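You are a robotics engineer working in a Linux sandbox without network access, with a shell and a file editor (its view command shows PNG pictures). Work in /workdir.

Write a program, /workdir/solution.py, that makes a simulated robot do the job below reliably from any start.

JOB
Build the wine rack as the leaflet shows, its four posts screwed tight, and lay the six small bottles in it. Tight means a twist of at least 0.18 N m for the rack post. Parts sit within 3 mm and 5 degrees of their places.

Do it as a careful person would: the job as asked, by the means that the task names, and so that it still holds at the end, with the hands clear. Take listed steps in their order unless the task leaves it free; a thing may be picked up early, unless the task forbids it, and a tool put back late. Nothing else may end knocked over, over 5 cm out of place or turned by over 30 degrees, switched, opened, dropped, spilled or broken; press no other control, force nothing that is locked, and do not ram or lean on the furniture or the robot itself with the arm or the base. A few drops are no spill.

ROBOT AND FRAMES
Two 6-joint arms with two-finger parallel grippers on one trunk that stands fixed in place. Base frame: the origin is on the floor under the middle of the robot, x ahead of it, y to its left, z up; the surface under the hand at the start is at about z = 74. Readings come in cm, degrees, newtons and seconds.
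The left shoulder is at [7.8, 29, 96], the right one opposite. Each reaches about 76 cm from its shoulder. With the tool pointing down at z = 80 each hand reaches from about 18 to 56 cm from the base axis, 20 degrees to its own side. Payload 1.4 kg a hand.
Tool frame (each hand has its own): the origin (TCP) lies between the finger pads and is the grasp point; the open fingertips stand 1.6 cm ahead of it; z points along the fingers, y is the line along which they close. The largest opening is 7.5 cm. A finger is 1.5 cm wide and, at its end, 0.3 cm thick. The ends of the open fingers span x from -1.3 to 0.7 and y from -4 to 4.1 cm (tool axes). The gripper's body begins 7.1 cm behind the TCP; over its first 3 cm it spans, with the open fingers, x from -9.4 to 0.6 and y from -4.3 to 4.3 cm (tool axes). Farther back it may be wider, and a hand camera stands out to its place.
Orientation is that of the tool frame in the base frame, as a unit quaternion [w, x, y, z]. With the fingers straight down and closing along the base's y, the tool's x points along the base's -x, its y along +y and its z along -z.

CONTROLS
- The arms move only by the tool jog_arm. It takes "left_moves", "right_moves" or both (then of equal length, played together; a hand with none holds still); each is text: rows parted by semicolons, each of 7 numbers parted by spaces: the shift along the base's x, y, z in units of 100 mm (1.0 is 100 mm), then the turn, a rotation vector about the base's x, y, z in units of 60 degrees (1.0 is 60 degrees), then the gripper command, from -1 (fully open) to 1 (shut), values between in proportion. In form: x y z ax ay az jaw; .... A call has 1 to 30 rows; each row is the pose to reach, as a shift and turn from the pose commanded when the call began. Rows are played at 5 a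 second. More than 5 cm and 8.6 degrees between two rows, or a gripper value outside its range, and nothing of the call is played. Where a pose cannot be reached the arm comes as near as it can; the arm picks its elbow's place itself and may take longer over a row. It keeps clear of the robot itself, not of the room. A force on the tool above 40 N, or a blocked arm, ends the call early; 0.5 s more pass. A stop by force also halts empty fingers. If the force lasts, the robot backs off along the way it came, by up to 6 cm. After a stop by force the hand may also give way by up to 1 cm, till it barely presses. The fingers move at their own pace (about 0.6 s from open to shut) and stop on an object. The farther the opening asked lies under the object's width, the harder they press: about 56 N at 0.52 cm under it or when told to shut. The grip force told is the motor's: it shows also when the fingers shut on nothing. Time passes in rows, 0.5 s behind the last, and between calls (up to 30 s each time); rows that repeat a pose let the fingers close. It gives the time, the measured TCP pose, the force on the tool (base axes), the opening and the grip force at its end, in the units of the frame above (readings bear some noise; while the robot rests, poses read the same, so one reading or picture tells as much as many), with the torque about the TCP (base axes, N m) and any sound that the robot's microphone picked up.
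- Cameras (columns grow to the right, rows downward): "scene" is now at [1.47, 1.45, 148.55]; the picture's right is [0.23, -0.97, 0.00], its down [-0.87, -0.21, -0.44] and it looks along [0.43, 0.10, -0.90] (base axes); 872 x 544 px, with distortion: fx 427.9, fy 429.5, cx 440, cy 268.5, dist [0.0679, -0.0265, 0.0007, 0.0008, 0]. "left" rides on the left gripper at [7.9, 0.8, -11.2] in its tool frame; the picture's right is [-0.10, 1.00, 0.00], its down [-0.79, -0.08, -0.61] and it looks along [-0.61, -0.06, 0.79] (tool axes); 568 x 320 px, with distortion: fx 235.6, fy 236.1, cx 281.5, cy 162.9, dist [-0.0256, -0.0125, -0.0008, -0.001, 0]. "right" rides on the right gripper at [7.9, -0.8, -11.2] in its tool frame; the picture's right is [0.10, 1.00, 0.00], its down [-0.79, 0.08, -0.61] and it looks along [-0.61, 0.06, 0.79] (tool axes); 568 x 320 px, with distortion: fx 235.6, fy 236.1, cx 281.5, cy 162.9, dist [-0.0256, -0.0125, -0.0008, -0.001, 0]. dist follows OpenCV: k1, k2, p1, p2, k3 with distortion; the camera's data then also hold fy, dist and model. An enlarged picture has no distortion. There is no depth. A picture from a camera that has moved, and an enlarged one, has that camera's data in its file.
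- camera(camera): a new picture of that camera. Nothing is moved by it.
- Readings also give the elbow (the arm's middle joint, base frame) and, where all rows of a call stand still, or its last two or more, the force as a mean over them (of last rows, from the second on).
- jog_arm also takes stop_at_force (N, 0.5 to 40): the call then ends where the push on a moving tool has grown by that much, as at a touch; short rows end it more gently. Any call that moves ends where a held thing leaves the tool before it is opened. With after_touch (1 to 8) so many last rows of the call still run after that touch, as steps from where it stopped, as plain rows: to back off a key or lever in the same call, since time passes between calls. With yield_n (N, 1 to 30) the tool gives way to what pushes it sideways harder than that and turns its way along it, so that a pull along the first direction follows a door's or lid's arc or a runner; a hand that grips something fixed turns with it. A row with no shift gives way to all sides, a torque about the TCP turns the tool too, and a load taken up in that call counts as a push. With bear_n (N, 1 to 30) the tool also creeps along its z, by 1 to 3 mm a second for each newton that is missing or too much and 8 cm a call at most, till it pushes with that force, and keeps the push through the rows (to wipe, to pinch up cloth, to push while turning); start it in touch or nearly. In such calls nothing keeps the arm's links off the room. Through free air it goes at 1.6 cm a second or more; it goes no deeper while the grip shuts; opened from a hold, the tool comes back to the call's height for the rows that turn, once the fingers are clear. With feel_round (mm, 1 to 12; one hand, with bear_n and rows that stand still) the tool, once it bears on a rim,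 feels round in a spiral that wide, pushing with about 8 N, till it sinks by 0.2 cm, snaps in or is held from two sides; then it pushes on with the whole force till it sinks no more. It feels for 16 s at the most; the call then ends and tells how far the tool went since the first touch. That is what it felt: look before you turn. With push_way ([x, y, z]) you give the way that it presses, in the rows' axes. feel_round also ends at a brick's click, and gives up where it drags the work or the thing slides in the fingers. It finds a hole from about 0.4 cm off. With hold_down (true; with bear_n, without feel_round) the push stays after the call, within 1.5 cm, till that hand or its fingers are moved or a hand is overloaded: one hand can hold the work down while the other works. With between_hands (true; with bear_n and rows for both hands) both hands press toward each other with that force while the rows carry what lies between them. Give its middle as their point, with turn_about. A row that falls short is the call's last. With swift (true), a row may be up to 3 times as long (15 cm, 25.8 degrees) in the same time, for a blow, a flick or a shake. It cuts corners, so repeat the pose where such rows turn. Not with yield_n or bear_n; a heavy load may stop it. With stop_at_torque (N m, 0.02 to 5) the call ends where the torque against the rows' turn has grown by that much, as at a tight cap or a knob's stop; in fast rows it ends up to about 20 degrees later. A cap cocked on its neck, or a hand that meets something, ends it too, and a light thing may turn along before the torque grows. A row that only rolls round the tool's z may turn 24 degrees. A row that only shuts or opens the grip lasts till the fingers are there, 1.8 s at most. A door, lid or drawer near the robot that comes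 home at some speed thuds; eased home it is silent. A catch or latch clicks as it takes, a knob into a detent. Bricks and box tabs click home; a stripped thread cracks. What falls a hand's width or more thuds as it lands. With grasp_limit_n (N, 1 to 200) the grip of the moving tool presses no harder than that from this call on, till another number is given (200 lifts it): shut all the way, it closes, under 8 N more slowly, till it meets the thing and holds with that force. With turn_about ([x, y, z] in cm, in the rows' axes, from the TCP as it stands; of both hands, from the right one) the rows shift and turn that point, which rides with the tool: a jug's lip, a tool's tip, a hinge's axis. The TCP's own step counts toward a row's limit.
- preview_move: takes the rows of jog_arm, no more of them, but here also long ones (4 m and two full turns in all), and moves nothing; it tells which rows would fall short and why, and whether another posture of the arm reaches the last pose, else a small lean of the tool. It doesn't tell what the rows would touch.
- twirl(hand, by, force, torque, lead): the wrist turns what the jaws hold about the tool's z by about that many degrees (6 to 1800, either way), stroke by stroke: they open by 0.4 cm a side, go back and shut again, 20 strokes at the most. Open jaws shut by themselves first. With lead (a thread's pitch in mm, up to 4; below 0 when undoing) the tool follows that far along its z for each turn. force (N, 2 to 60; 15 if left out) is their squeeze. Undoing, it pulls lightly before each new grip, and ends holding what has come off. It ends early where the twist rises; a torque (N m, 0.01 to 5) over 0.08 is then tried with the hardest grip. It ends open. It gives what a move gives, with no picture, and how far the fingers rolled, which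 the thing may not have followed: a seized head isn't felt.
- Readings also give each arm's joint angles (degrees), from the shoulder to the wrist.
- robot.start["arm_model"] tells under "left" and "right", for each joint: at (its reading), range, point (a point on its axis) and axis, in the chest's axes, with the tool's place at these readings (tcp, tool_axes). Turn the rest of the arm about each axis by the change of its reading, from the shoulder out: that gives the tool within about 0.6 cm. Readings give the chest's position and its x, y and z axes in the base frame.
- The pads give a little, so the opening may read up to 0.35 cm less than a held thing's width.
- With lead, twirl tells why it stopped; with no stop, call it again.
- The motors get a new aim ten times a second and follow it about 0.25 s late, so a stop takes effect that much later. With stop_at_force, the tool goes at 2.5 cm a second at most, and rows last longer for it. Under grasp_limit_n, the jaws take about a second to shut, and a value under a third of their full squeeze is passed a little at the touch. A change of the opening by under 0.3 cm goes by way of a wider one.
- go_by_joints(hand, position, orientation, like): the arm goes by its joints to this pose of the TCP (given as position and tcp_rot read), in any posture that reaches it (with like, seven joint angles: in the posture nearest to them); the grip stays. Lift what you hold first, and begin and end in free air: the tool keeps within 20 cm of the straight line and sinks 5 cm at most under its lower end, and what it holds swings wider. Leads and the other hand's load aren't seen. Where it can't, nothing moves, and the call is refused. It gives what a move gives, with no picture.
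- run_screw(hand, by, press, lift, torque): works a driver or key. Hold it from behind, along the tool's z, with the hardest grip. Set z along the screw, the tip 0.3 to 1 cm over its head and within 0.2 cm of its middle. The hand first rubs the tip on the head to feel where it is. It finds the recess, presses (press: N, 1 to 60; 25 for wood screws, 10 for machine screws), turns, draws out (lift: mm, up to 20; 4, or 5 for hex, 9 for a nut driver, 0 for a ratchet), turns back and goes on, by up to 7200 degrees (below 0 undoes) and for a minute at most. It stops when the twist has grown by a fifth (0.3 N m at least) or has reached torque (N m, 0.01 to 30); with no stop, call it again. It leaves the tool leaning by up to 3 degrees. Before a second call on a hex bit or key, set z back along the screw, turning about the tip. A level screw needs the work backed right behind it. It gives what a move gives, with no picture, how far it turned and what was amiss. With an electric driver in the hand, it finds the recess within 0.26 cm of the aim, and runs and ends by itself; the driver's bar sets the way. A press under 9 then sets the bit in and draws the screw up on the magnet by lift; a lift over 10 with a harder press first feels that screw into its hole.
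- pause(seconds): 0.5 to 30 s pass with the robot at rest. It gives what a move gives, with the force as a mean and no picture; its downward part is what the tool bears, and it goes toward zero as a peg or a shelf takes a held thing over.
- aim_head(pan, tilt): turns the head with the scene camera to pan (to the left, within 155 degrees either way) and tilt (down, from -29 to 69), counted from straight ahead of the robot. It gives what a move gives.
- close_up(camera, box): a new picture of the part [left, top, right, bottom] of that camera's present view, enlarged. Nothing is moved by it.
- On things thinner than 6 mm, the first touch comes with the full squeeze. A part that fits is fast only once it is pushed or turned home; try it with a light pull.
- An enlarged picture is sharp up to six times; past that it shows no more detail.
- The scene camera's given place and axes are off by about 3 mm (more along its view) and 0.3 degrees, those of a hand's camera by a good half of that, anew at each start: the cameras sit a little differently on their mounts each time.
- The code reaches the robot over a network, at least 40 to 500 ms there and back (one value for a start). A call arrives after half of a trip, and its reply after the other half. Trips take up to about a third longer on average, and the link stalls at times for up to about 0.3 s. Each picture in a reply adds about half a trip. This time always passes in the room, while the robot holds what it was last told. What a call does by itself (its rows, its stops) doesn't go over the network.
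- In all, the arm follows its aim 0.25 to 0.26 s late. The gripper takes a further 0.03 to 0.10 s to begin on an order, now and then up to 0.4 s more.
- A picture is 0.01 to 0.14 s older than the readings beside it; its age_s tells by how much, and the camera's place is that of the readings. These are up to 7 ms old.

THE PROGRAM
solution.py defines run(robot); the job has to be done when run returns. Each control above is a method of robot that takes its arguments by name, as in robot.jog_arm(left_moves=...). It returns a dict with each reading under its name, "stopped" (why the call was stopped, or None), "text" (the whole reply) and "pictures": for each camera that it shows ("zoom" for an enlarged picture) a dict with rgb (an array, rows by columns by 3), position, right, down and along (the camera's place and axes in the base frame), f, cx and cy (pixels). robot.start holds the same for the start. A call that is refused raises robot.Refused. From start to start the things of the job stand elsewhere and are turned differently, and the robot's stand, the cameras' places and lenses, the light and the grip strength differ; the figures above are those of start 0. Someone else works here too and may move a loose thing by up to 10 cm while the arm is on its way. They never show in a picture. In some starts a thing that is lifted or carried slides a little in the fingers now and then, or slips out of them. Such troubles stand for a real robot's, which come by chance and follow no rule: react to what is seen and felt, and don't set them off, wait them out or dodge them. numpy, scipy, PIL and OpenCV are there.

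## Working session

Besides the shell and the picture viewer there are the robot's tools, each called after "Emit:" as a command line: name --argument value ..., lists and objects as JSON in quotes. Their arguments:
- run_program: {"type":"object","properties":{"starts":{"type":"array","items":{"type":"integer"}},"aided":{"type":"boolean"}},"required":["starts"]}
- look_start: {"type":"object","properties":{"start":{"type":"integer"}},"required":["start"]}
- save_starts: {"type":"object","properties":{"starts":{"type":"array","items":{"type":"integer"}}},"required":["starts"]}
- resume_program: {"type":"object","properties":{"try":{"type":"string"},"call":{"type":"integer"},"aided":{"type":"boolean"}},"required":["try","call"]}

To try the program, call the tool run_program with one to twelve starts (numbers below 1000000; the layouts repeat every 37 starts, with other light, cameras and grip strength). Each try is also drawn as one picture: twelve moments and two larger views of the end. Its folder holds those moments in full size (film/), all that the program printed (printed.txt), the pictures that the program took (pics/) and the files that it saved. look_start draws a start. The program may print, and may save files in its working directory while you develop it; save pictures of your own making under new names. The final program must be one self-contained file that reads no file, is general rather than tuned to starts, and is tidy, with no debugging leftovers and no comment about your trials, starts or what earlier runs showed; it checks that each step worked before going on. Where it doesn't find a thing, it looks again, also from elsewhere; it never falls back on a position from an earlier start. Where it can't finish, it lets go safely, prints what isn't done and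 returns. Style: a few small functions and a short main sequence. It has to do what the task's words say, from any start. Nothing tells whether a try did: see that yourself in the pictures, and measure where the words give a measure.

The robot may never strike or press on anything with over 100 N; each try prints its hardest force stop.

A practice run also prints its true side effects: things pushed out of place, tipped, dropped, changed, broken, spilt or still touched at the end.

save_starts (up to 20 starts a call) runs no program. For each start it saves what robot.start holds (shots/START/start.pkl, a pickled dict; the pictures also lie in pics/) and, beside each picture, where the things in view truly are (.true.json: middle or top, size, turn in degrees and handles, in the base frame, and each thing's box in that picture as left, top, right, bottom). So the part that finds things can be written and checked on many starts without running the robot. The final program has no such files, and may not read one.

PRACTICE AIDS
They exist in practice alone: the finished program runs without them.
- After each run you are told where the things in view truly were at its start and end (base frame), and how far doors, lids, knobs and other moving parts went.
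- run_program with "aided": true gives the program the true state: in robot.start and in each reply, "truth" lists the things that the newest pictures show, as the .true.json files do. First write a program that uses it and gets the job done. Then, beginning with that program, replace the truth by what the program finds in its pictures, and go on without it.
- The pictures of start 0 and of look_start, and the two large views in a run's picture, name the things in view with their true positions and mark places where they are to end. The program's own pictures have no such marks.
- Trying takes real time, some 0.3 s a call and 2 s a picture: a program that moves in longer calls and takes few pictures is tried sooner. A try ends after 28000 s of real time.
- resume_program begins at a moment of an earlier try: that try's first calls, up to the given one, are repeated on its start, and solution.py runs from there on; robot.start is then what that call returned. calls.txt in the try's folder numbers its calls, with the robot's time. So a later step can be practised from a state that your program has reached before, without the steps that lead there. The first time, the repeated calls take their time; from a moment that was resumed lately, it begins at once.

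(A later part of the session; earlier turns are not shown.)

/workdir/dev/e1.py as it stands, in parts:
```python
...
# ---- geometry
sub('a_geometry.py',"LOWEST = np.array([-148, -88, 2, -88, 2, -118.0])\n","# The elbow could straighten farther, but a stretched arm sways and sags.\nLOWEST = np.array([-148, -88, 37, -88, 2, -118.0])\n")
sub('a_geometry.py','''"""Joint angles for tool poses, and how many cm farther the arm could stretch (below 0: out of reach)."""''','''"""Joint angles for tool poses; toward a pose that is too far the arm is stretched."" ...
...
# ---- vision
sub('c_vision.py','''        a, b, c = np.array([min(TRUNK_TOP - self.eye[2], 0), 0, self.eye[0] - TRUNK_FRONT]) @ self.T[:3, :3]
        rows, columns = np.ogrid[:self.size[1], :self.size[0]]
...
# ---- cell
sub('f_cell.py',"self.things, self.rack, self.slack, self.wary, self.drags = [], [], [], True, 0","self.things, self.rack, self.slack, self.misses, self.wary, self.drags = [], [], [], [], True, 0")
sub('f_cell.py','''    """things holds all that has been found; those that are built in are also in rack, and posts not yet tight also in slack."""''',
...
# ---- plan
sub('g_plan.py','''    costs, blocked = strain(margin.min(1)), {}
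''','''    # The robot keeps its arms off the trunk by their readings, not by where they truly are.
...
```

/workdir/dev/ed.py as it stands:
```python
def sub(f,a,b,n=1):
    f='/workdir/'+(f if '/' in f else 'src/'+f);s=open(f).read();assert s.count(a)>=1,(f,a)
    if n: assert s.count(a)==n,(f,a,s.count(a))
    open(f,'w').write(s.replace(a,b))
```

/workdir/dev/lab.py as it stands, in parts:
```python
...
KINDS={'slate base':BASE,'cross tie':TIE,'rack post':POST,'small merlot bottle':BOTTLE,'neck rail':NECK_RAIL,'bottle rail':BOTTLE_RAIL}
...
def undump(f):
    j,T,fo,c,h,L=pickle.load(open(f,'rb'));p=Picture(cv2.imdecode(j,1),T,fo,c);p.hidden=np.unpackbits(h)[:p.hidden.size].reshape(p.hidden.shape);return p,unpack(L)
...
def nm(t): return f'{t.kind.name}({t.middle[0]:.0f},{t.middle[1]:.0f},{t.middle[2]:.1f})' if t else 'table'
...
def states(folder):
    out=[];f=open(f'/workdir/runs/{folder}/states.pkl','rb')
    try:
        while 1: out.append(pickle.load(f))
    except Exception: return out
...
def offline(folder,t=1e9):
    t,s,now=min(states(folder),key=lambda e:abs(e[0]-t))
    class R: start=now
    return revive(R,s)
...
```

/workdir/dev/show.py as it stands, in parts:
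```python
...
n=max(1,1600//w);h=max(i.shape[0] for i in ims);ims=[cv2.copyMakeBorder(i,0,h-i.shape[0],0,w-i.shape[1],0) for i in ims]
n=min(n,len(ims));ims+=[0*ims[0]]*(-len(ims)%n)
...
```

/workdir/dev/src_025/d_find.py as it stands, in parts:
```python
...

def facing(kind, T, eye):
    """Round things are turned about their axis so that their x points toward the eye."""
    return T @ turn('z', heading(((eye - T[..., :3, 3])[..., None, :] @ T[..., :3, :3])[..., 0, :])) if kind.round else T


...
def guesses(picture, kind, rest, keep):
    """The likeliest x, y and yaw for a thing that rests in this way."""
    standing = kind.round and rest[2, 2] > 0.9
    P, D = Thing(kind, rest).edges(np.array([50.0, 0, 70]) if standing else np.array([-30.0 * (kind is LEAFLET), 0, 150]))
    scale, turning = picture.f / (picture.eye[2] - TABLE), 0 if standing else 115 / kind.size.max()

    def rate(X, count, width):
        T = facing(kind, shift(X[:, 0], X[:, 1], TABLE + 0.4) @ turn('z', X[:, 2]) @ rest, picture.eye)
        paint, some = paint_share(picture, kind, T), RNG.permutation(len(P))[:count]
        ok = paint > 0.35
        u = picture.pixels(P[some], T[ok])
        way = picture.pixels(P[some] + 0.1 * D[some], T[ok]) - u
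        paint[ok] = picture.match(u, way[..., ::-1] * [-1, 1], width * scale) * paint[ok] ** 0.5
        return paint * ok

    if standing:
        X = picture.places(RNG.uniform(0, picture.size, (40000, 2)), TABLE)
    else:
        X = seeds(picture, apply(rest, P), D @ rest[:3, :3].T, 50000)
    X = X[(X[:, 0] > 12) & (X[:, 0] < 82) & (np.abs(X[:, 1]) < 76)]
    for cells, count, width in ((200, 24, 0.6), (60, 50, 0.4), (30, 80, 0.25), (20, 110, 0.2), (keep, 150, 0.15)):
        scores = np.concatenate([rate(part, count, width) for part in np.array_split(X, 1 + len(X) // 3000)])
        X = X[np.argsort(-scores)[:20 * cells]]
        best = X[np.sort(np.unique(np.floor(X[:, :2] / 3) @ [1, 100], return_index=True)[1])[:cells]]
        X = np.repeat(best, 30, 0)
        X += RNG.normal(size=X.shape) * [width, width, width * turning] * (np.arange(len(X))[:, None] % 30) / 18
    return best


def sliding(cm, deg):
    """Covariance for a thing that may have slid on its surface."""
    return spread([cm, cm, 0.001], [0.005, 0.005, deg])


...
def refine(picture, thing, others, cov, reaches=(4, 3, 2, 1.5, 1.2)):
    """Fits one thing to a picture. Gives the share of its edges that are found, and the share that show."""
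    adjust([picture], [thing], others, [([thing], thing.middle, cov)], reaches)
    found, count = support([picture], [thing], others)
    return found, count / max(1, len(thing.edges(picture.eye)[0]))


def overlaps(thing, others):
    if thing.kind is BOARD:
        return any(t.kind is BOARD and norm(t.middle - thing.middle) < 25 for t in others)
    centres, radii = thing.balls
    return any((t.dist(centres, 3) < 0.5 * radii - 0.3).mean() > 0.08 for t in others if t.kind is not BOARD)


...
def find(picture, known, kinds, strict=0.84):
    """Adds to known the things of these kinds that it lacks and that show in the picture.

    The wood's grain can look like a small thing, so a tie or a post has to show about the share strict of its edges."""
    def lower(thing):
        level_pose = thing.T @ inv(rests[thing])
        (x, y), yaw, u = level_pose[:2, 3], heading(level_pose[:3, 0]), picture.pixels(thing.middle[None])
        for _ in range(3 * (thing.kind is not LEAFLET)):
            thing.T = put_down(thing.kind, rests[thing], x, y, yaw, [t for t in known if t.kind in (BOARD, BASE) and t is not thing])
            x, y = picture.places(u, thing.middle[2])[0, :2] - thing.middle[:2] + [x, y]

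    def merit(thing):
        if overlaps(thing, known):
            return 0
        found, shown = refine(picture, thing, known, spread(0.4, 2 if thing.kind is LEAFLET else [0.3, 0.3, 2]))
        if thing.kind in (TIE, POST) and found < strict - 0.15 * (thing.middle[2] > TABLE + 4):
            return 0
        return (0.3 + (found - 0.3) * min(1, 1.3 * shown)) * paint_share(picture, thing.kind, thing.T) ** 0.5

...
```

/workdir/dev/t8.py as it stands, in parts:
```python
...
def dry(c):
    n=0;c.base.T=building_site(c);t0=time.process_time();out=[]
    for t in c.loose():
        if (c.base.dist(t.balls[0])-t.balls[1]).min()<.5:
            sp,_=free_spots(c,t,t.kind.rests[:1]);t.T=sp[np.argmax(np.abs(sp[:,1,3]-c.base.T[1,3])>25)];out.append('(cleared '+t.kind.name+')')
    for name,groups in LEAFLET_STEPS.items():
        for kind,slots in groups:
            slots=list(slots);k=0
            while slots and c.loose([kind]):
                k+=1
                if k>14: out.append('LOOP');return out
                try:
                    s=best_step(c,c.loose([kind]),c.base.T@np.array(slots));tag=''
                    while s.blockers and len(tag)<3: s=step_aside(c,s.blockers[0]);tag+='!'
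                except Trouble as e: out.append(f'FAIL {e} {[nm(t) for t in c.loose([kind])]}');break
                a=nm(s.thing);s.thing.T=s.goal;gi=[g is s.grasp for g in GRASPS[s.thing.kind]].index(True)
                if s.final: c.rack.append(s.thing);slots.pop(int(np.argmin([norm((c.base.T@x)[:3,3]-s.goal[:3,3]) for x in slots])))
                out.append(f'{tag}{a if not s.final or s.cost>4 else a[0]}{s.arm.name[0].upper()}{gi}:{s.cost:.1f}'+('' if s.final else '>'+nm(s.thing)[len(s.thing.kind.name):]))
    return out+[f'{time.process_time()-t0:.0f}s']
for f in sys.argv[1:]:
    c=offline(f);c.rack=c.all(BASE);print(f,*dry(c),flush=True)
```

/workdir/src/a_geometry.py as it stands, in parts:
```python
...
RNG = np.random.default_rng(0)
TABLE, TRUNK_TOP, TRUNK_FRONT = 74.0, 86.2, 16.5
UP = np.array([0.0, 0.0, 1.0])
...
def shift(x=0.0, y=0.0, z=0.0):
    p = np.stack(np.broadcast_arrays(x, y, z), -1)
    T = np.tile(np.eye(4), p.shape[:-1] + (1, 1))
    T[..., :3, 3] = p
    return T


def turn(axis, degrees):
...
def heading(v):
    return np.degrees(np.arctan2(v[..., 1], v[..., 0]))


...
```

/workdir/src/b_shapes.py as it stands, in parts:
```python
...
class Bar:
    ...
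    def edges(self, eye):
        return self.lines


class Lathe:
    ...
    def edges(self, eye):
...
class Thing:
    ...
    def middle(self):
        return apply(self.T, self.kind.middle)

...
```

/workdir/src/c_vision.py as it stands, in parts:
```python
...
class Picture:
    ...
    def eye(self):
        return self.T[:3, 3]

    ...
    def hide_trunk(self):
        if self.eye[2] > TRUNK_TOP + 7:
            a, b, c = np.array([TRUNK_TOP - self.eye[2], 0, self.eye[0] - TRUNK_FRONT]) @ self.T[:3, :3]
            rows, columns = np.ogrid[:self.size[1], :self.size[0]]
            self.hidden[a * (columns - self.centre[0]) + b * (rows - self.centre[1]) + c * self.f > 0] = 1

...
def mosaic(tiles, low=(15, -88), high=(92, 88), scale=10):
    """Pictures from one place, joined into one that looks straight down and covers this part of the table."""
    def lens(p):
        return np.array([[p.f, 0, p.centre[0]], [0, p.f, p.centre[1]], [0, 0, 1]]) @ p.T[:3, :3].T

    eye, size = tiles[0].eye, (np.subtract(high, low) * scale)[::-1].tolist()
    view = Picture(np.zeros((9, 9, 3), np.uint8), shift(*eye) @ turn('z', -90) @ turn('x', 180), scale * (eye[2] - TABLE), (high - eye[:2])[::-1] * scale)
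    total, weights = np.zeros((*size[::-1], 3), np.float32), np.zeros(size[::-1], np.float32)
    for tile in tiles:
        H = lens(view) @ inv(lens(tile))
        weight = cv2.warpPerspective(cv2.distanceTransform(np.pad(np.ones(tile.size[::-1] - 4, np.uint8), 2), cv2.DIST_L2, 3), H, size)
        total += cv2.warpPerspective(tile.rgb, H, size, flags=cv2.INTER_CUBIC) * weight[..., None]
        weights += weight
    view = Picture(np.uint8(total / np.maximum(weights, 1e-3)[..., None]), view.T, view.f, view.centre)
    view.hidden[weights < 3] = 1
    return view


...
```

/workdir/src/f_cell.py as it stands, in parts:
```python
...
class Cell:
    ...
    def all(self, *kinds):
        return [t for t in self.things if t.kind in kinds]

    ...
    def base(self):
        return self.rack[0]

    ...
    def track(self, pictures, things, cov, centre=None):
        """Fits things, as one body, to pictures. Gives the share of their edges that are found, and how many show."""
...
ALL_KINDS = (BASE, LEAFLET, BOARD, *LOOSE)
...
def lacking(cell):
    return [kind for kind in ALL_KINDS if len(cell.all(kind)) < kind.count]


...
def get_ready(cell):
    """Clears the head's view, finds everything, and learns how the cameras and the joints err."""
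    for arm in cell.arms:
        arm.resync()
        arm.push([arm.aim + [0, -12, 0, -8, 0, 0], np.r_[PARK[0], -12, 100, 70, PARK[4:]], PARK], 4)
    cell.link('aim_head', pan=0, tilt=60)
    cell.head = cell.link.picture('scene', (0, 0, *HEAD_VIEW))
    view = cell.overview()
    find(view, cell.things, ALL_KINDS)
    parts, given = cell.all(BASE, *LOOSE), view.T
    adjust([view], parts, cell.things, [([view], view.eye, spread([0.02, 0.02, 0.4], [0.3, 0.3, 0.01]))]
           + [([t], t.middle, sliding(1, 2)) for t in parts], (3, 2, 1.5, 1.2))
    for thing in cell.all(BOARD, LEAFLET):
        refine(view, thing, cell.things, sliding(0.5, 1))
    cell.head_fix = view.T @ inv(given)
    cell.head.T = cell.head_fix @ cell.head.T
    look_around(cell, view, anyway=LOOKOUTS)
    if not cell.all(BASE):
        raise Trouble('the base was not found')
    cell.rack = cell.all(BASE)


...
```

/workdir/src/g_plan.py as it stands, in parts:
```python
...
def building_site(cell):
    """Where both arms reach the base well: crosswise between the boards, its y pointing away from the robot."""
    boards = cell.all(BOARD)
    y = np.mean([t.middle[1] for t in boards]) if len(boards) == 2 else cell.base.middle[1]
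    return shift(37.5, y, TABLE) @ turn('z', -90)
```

View /workdir/dev/t.png

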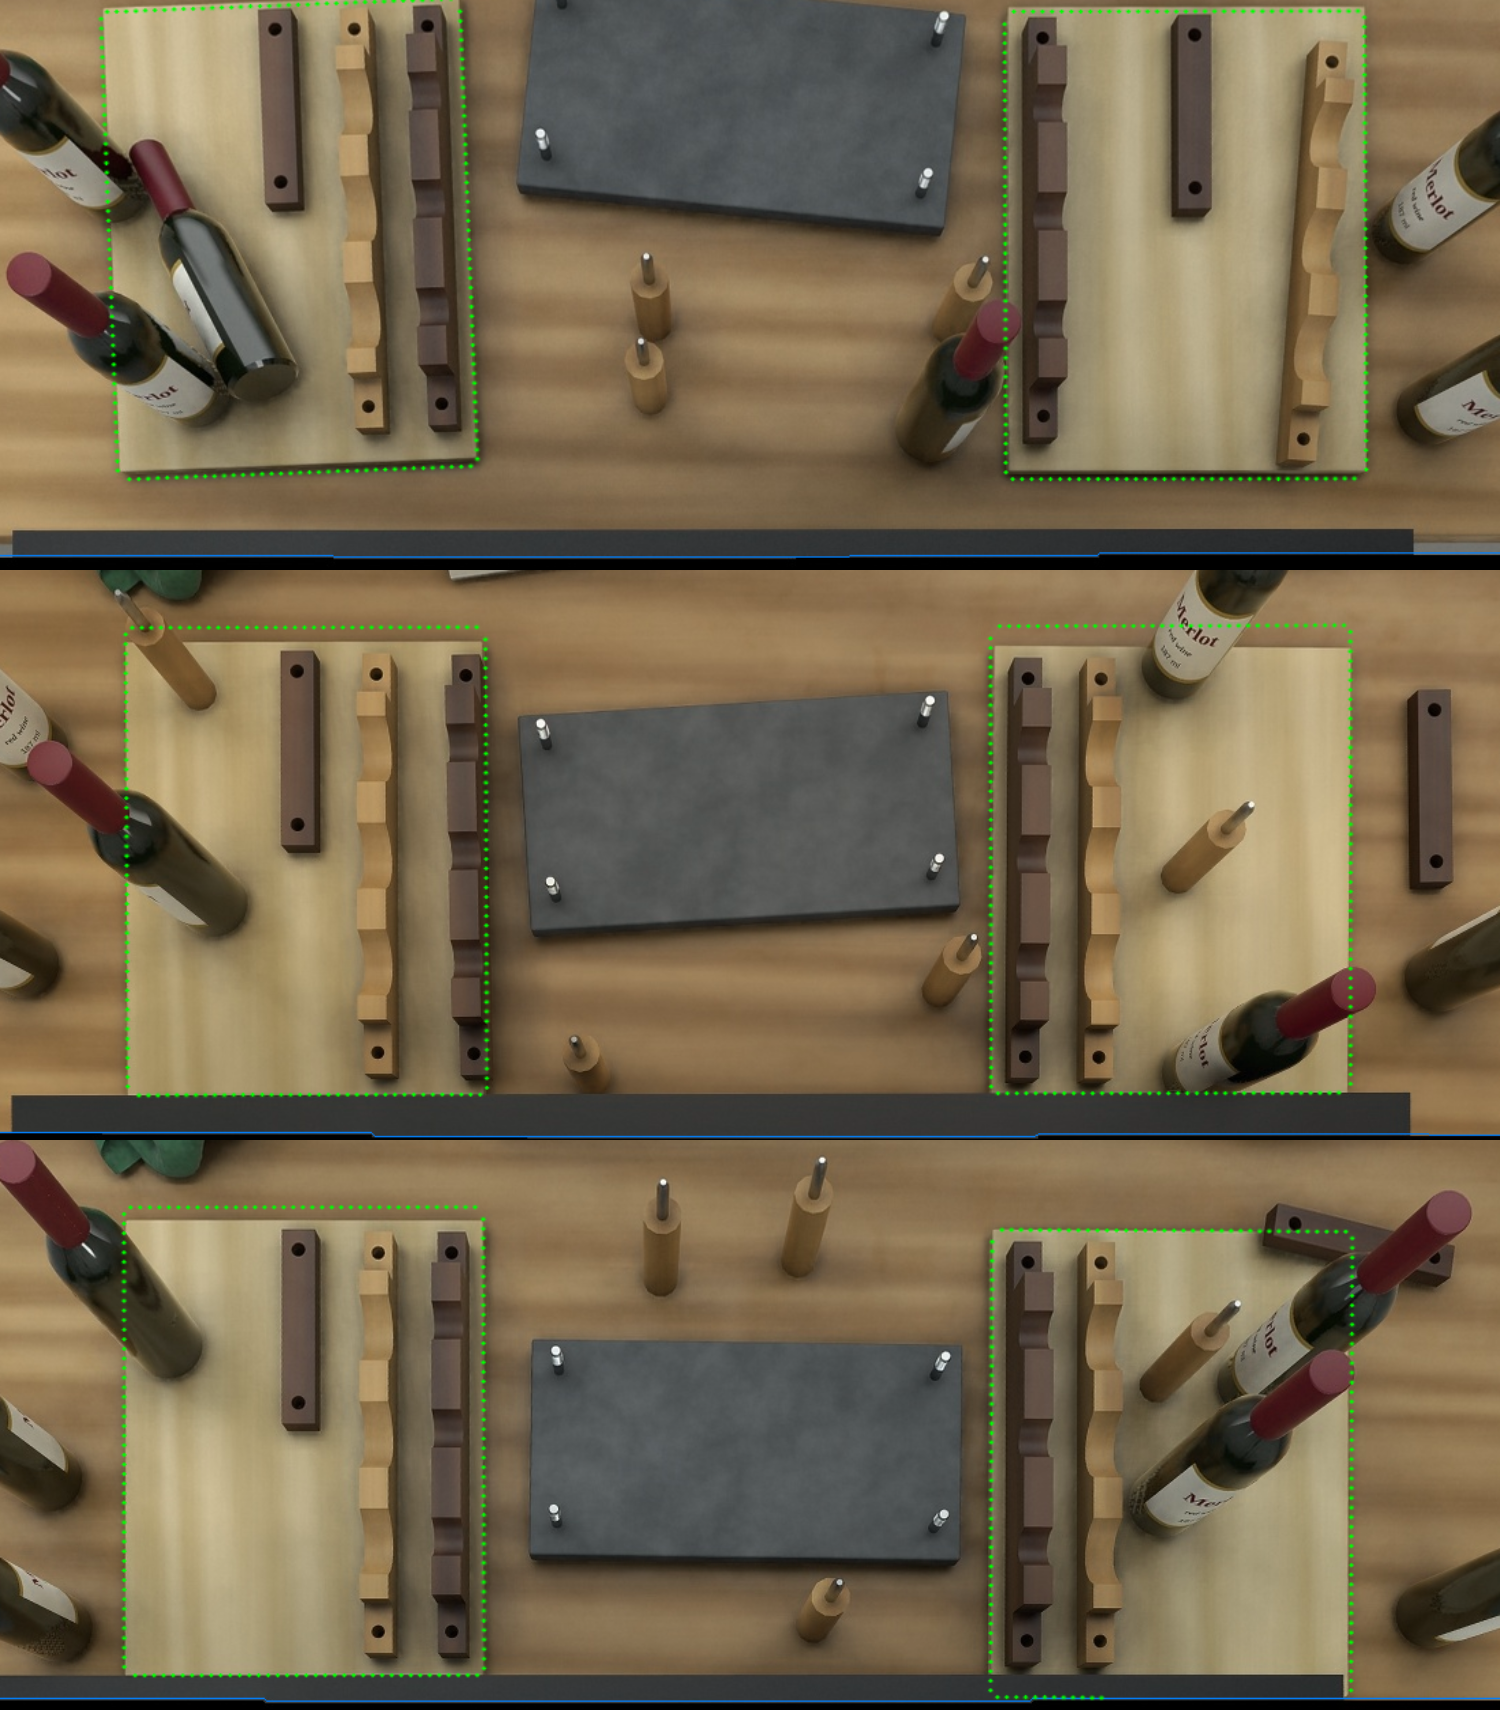

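```bash
cd /workdir/dev; cat > e2.py <<'P'
from ed import sub
sub('c_vision.py',"    view.hidden[weights < 3] = 1\n","    view.hidden[weights < 3] = 1\n    view.hide_trunk()\n")
sub('c_vision.py',"self.eye[0] - TRUNK_FRONT])","self.eye[0] - TRUNK_FRONT - 0.5])")
sub('f_cell.py','''    for thing in cell.all(BOARD, LEAFLET):
        refine(view, thing, cell.things, sliding(0.5, 1))
''','''    for thing in cell.all(BOARD, LEAFLET):
        cell.track([view], [thing], sliding(1.2, 1))
''')
sub('d_find.py','''    The wood's grain can look like a small thing, so a tie or a post has to show about the share strict of its edges."""''',
'''    The wood's grain can look like a small thing, so that has to show about the share strict of its edges, a larger one less."""''')
sub('d_find.py','''        if overlaps(thing, known):
            return 0
''','''        boards = [t.middle[1] for t in known if t.kind is BOARD]
        if overlaps(thing, known) or len(boards) == 2 and abs(thing.middle[1] - np.mean(boards)) > TABLE_HALF:
            return 0
''')
sub('d_find.py','''        if thing.kind in (TIE, POST) and found < strict - 0.15 * (thing.middle[2] > TABLE + 4):
            return 0
''','''        allowance = {BOTTLE: 0.22, TIE: 0, POST: 0.15 * (thing.middle[2] > TABLE + 4)}.get(thing.kind, 0.14)
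        if thing.kind in LOOSE and found < strict - allowance:
            return 0
''')
sub('a_geometry.py',"TABLE, TRUNK_TOP, TRUNK_FRONT = 74.0, 86.2, 16.5","TABLE, TABLE_HALF, TRUNK_TOP, TRUNK_FRONT = 74.0, 60.5, 86.2, 16.5")
P
python3 e2.py; cat > t29.py <<'P'
from lab import *
import lab
for f in sorted(glob.glob('/workdir/runs/025_start*/d/001_*')):
    p,th=undump(f);c=offline(f.split('/')[3],30);p.hide_trunk();K=[]
    find(p,K,ALL_KINDS);c.things=K;p.T=c.head_fix@p.T
    B=c.all(BOARD);m0=[b.middle for b in B]
    r=[c.track([p],[b],sliding(1.2,1))[0] for b in B]
    print(f[14:25],np.round(r,2),[b.middle[:2] for b in B],[heading(b.T[:3,0]).round(1).item() for b in B],'moved',[(n.middle-m)[:2] for n,m in zip(B,m0)],[k.name for k in lacking(c)])
P
python3 t29.py | sed 's/array//g'; rm -rf d/*
```

```text
025_start37 [0.68 0.76] [([34.64, 34.5 ]), ([ 34.67, -29.63])] [0.1, 0.0] moved [([-0.45, -0.25]), ([-0.4 ,  0.33])] []
025_start38 [0.79 1.  ] [([ 34.99, -29.24]), ([ 20.19, -74.  ])] [-0.2, -90.2] moved [([-0.53,  0.26]), ([-0.15,  0.36])] ['bottle', 'neck rail', 'bottle rail', 'cross tie', 'post']
025_start40 [0.69 0.75] [([ 34.72, -44.35]), ([35.57, 19.33])] [-179.9, 179.8] moved [([-0.93,  1.1 ]), ([-0.82, -0.07])] ['post']
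025_start44 [0.56 0.58] [([40.54, 30.71]), ([ 40.1 , -34.59])] [-177.8, -179.9] moved [([0.57, 0.57]), ([ 0.64, -0.11])] []
025_start45 [0.66 0.74] [([34.8 , 29.69]), ([ 35.21, -34.55])] [-179.6, -180.0] moved [([-0.72, -0.04]), ([-0.69,  0.15])] []
025_start47 [0.94 0.74] [([34.69, 24.79]), ([ 33.99, -38.36])] [-0.0, -0.3] moved [([ 0.11, -0.07]), ([ 0.12, -0.26])] []
025_start48 [0.85 0.62] [([ 40.43, -29.82]), ([39.64, 34.43])] [-179.7, 0.1] moved [([0.15, 0.1 ]), ([0.02, 0.21])] []
025_start51 [0.73 0.78] [([34.82, 19.23]), ([ 34.84, -44.73])] [0.2, 0.0] moved [([-0.12, -0.02]), ([-0.22,  0.33])] ['post']
025_start52 [0.64 0.95] [([ 35.02, -33.36]), ([35.37, 29.7 ])] [179.7, 0.2] moved [([-0.37, -0.12]), ([-0.26, -0.02])] []
025_start53 [0.81 0.94] [([34.28, 35.1 ]), ([ 34.66, -29.49])] [-180.0, 0.1] moved [([-0.53, -0.11]), ([-0.46,  0.17])] ['bottle', 'neck rail']
025_start54 [0.76 0.69] [([34.67, 24.63]), ([ 34.6 , -39.31])] [179.9, 180.0] moved [([-0.28, -0.31]), ([-0.3,  0.3])] []
025_start55 [0.67 0.75] [([34.89, 34.04]), ([ 35.57, -29.65])] [179.3, 1.2] moved [([-0.17,  0.13]), ([-0.16, -0.  ])] ['bottle']
```

```bash
cd /workdir/dev; cat > e3.py <<'P'
from ed import sub
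sub('d_find.py',"    X = X[(X[:, 0] > 12) & (X[:, 0] < 82) & (np.abs(X[:, 1]) < 76)]\n","    X = X[(X[:, 0] > 12 + kind.size[1] / 2) & (X[:, 0] < 82) & (np.abs(X[:, 1]) < 76 - kind.size[1] / 2)]\n")
sub('d_find.py','''        boards = [t.middle[1] for t in known if t.kind is BOARD]
        if overlaps(thing, known) or len(boards) == 2 and abs(thing.middle[1] - np.mean(boards)) > TABLE_HALF:
''','''        if overlaps(thing, known) or abs(thing.middle[1] - table_middle(known, thing.middle[1])) > TABLE_HALF:
''')
sub('d_find.py','''def facing(kind, T, eye):''','''def table_middle(things, otherwise):
    """The y between the two boards, which lie left and right on the table."""
    ys = [t.middle[1] for t in things if t.kind is BOARD]
    return np.mean(ys) if len(ys) == 2 and abs(ys[0] - ys[1]) < 70 and ys[0] * ys[1] < 0 and abs(ys[0] - ys[1]) > 58 else otherwise


def facing(kind, T, eye):''')
sub('d_find.py',"len(ys) == 2 and abs(ys[0] - ys[1]) < 70 and ys[0] * ys[1] < 0 and abs(ys[0] - ys[1]) > 58","len(ys) == 2 and 58 < abs(ys[0] - ys[1]) < 70")
sub('g_plan.py','''    boards = cell.all(BOARD)
    y = np.mean([t.middle[1] for t in boards]) if len(boards) == 2 else cell.base.middle[1]
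    return shift(37.5, y, TABLE) @ turn('z', -90)''','''    return shift(37.5, table_middle(cell.things, cell.base.middle[1]), TABLE) @ turn('z', -90)''')
P
python3 e3.py; cat > t29.py <<'P'
from lab import *
import lab
lab.dump=lambda *a:0
for f in sorted(glob.glob('/workdir/runs/02[25]_start*/d/001_*')):
    p,th=undump(f);run=f.split('/')[3];c=offline(run,30);p.hide_trunk();K=[]
    find(p,K,ALL_KINDS);c.things=K;p.T=c.head_fix@p.T
    B=c.all(BOARD);r=[c.track([p],[b],sliding(1.2,1))[0] for b in B]
    tr=[e[2]['truth'] for e in states(run)[:1]][0]
    miss=[f"{t['name'][:12]}{t['centre']}" for t in tr if not any(KINDS[t['name']] is k.kind and norm(k.middle-t['centre'])<2 for k in K)]
    extra=[nm(k) for k in K if k.kind in LOOSE and not any(KINDS[t['name']] is k.kind and norm(k.middle-t['centre'])<2 for t in tr)]
    print(run,np.round(r,2),[b.middle[:2].round() for b in B],'MISS',miss,'EXTRA',extra)
P
python3 t29.py | sed 's/array//g'
```

```text
022_start37 [0.66 0.79] [([35., 35.]), ([ 35., -30.])] MISS [] EXTRA ['post(26,-41,79.8)']
022_start38 [0.8  0.83] [([ 35., -29.]), ([36., 35.])] MISS ['rack post[18.4, 12.2, 79.0]'] EXTRA ['post(28,-32,79.8)']
022_start39 [0.76 0.52] [([45., 24.]), ([ 45., -40.])] MISS [] EXTRA ['post(54,-28,79.8)']
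022_start40 [0.68 0.75] [([ 35., -44.]), ([36., 19.])] MISS ['small merlot[66.0, -50.5, 76.7]'] EXTRA []
022_start41 [0.56 0.64] [([43., 29.]), ([ 44., -35.])] MISS [] EXTRA ['post(36,-38,79.8)']
022_start44 [0.64 0.57] [([41., 31.]), ([ 40., -35.])] MISS [] EXTRA ['post(60,-34,79.0)']
022_start46 [0.57 0.61] [([41., 35.]), ([ 40., -30.])] MISS [] EXTRA ['post(37,-13,79.0)']
022_start50 [0.52 0.91] [([ 45., -35.]), ([45., 30.])] MISS [] EXTRA ['post(48,-40,79.8)']
022_start51 [0.68 0.82] [([35., 19.]), ([ 35., -45.])] MISS [] EXTRA []
022_start62 [0.6  0.68] [([ 39., -28.]), ([40., 35.])] MISS [] EXTRA ['post(32,-37,79.8)']
022_start63 [0.76 0.69] [([35., 30.]), ([ 35., -35.])] MISS ['rack post[50.2, 48.7, 75.3]', 'rack post[58.4, -36.8, 75.3]'] EXTRA []
022_start68 [0.54 0.51] [([ 40., -29.]), ([40., 35.])] MISS [] EXTRA ['post(32,-9,79.0)']
025_start37 [0.68 0.76] [([35., 34.]), ([ 35., -30.])] MISS [] EXTRA ['post(26,-41,79.8)']
025_start38 [0.79 0.85] [([ 35., -29.]), ([36., 35.])] MISS ['rack post[18.4, 12.2, 79.0]'] EXTRA ['post(28,-32,79.8)']
025_start40 [0.69 0.74] [([ 35., -44.]), ([36., 19.])] MISS [] EXTRA []
025_start44 [0.56 0.58] [([41., 31.]), ([ 40., -35.])] MISS [] EXTRA ['post(60,-34,79.0)']
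025_start45 [0.66 0.74] [([35., 30.]), ([ 35., -35.])] MISS [] EXTRA ['post(25,-39,79.8)']
025_start47 [0.92 0.73] [([35., 25.]), ([ 34., -38.])] MISS [] EXTRA ['post(39,-37,79.8)']
025_start48 [0.85 0.61] [([ 40., -30.]), ([40., 34.])] MISS [] EXTRA ['post(31,-5,79.0)']
025_start51 [0.73 0.78] [([35., 19.]), ([ 35., -45.])] MISS [] EXTRA []
025_start52 [0.64 0.95] [([ 35., -33.]), ([35., 30.])] MISS [] EXTRA ['post(27,-16,79.0)']
025_start53 [0.8  0.94] [([34., 35.]), ([ 35., -29.])] MISS ['neck rail[18.9, 6.1, 75.9]'] EXTRA ['post(33,-33,79.8)']
025_start54 [0.76 0.69] [([35., 25.]), ([ 35., -39.])] MISS [] EXTRA ['post(31,-57,79.0)']
025_start55 [0.67 0.75] [([35., 34.]), ([ 36., -30.])] MISS ['small merlot[22.0, 40.7, 84.0]'] EXTRA ['post(23,-8,79.0)']
```

```bash
cd /workdir/dev; sed -i 's/^for f in sys.argv\[1:\]:/for f in sys.argv[1:]:/; s/c=offline(f);c.rack=c.all(BASE);print/c=offline(f,float(os.environ.get("T",75)));[setattr(a,"held",None) for a in c.arms];fix(c,f);c.rack=c.all(BASE);print/; s/free_spots(c,t,t.kind.rests\[:1\])/free_spots(c,t,t.kind.rests[:1],300)/' t8.py; sed -i '3a def fix(c,f):\n    for t in c.all(NECK_RAIL):\n        if t.middle[1]<-70: t.T=shift(18.9,6.1,74)@turn("z",87)' t8.py; (T=60 python3 t8.py 025_start53 025_start37 025_start38 025_start52 > o1.txt 2>&1 &  T=60 python3 t8.py 022_start50 022_start62 025_start51 025_start40 022_start63 > o2.txt 2>&1; wait); cat o1.txt o2.txt
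```

```text
025_start53 bL0:1.3 nR0:1.5 pR0:1.5 pL0:1.5 post(25,54,79.0)L1:7.4>(26,10,79.0) pR0:1.6 !bottle(50,11,83.2)L5:2.5>(48,43,84.0) post(20,-46,79.0)R1:8.5>(25,-4,79.0) pL0:1.4 bR4:2.0 bottle(28,-49,83.2)R2:4.1 bottle(48,43,84.0)L2:4.2 bR9:2.4 neck rail(19,6,75.8)L0:6.9 cL0:1.7 cR0:1.7 bR0:2.3 bL4:3.5 bL4:3.2 6s
025_start37 bL0:1.5 nR0:1.6 pL0:1.4 pR0:1.3 pR0:1.7 pL0:2.1 bL4:1.9 bottle(35,54,83.3)L2:4.0 bottle(46,55,83.2)L4:4.9 bottle rail(35,-24,76.2)R9:5.0 nL0:1.9 cL0:1.9 cR0:1.7 bR4:2.2 bottle(23,-8,83.3)R0:7.9 bottle(66,-42,76.5)R11:15.6>(24,-26,77.3) bottle(24,-26,77.3)R4:5.0 7s
025_start38 (cleared post) bL0:1.7 nL0:1.2 pL0:1.3 pR0:1.7 pL0:3.7 post(18,12,79.0)L2:10.0>(24,10,79.0) pR0:1.9 bL2:2.2 bottle(50,-36,84.0)R2:4.3 bottle(29,42,84.0)L2:4.4 bottle rail(32,-47,75.4)R1:4.5 nR0:2.1 cL0:1.5 cR0:2.1 bR0:2.5 bottle(37,61,76.5)L7:9.8>(43,37,77.3) bL4:3.3 bottle(64,-22,76.5)R9:12.8>(44,-31,77.3) bR4:3.1 8s
025_start52 bL0:1.6 nL0:1.4 pR0:1.7 pR0:1.5 pL0:1.5 post(21,9,79.0)L1:6.7>(24,4,79.0) pL0:1.4 bL4:2.0 bottle(45,50,83.2)L2:4.1 bottle(28,-53,83.2)R2:4.2 bR9:2.9 nR0:2.3 cL0:2.0 cR0:1.9 bL4:2.2 bR4:3.4 bottle(21,-35,84.0)R0:5.0 5s
022_start50 bR0:1.5 nL0:1.5 pR0:1.5 post(61,3,79.0)L6:6.7>(51,9,79.0) pL0:1.6 post(62,47,79.0)L5:8.7>(28,51,79.0) pL0:1.2 !bottle(67,-32,83.2)R5:2.3>(53,-43,84.0) post(75,-32,79.1)R7:8.9>(53,-15,79.0) pR0:1.3 bL4:2.0 bR2:4.0 bottle(35,-40,84.0)R2:4.2 bL1:1.9 nR7:1.6 cL0:1.8 cR3:2.5 bL4:2.2 bL4:3.3 bR2:3.6 6s
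022_start62 (cleared bottle) (cleared post) bL0:1.4 nL0:1.2 pR0:1.4 pL0:1.4 post(57,-49,79.0)R6:6.8>(42,-38,79.8) pR0:1.6 post(42,53,75.3)L13:15.3>(29,52,75.3) post(29,52,75.3)L11:7.8>(35,43,79.8) pL0:1.4 bR4:2.0 bottle(46,45,84.0)L2:4.2 bottle(52,37,84.0)L2:4.3 bR1:2.2 nR1:2.6 cL0:1.5 cross tie(48,-28,75.4)R1:4.0 bR4:2.3 bR0:3.9 bottle(71,-37,76.5)R13:13.6>(54,5,76.5) bL2:3.9 9s
025_start51 (cleared neck rail) bR0:1.9 nR0:1.3 pR0:1.4 pL0:1.4 pR0:1.4 !bottle rail(35,14,76.2)L0:3.7>(55,27,75.4) post(34,18,76.1)L11:11.8>(38,-6,80.5) pR0:1.6 bR4:2.0 bottle(32,41,83.2)L2:4.1 bottle(34,-60,83.2)R2:4.2 bottle rail(55,27,75.4)L3:5.5 nR0:1.4 cR0:1.9 cL1:1.9 bottle(39,44,76.5)L5:7.1>(36,37,83.2) bL4:2.2 bottle(24,20,77.3)L6:10.2>(32,23,77.3) bL4:3.0 bottle(65,-52,76.5)R11:14.8>(40,-39,77.3) bR6:3.8 21s
025_start40 (cleared bottle) bR6:1.5 nR0:1.6 pL0:1.4 pR0:2.4 pL0:2.6 bR4:2.0 bR2:3.3 bottle(40,31,84.0)L2:4.2 bR9:2.8 nR1:1.6 cL1:1.8 cR0:1.8 bL4:2.2 bottle(20,24,84.0)L0:4.2 bottle(65,-51,76.5)R11:18.0>(25,-45,77.3) bottle(25,-45,77.3)R5:8.3>(30,-44,84.0) bR4:3.2 5s
022_start63 bL0:1.8 nL0:1.3 post(20,10,79.0)L1:6.9>(24,7,79.0) pR0:1.7 post(21,-10,79.0)R1:6.3>(24,-13,79.0) pR0:1.4 post(50,49,75.3)L15:15.3>(29,49,75.3) post(29,49,75.3)L9:7.2>(27,50,79.0) pL0:1.4 post(59,-37,75.3)R17:17.3>(24,3,75.3) post(24,3,75.3)L8:8.1>(25,14,79.0) pL0:1.4 bL4:2.1 bottle(40,40,84.1)L2:4.2 bottle(49,-53,83.2)R2:4.4 bR7:1.9 nR0:1.8 cL0:1.9 cross tie(51,-10,74.6)R12:6.5 bR2:2.4 bL4:3.6 bottle(38,-60,76.5)R7:10.0>(36,-35,77.3) bR4:3.4 17s
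```

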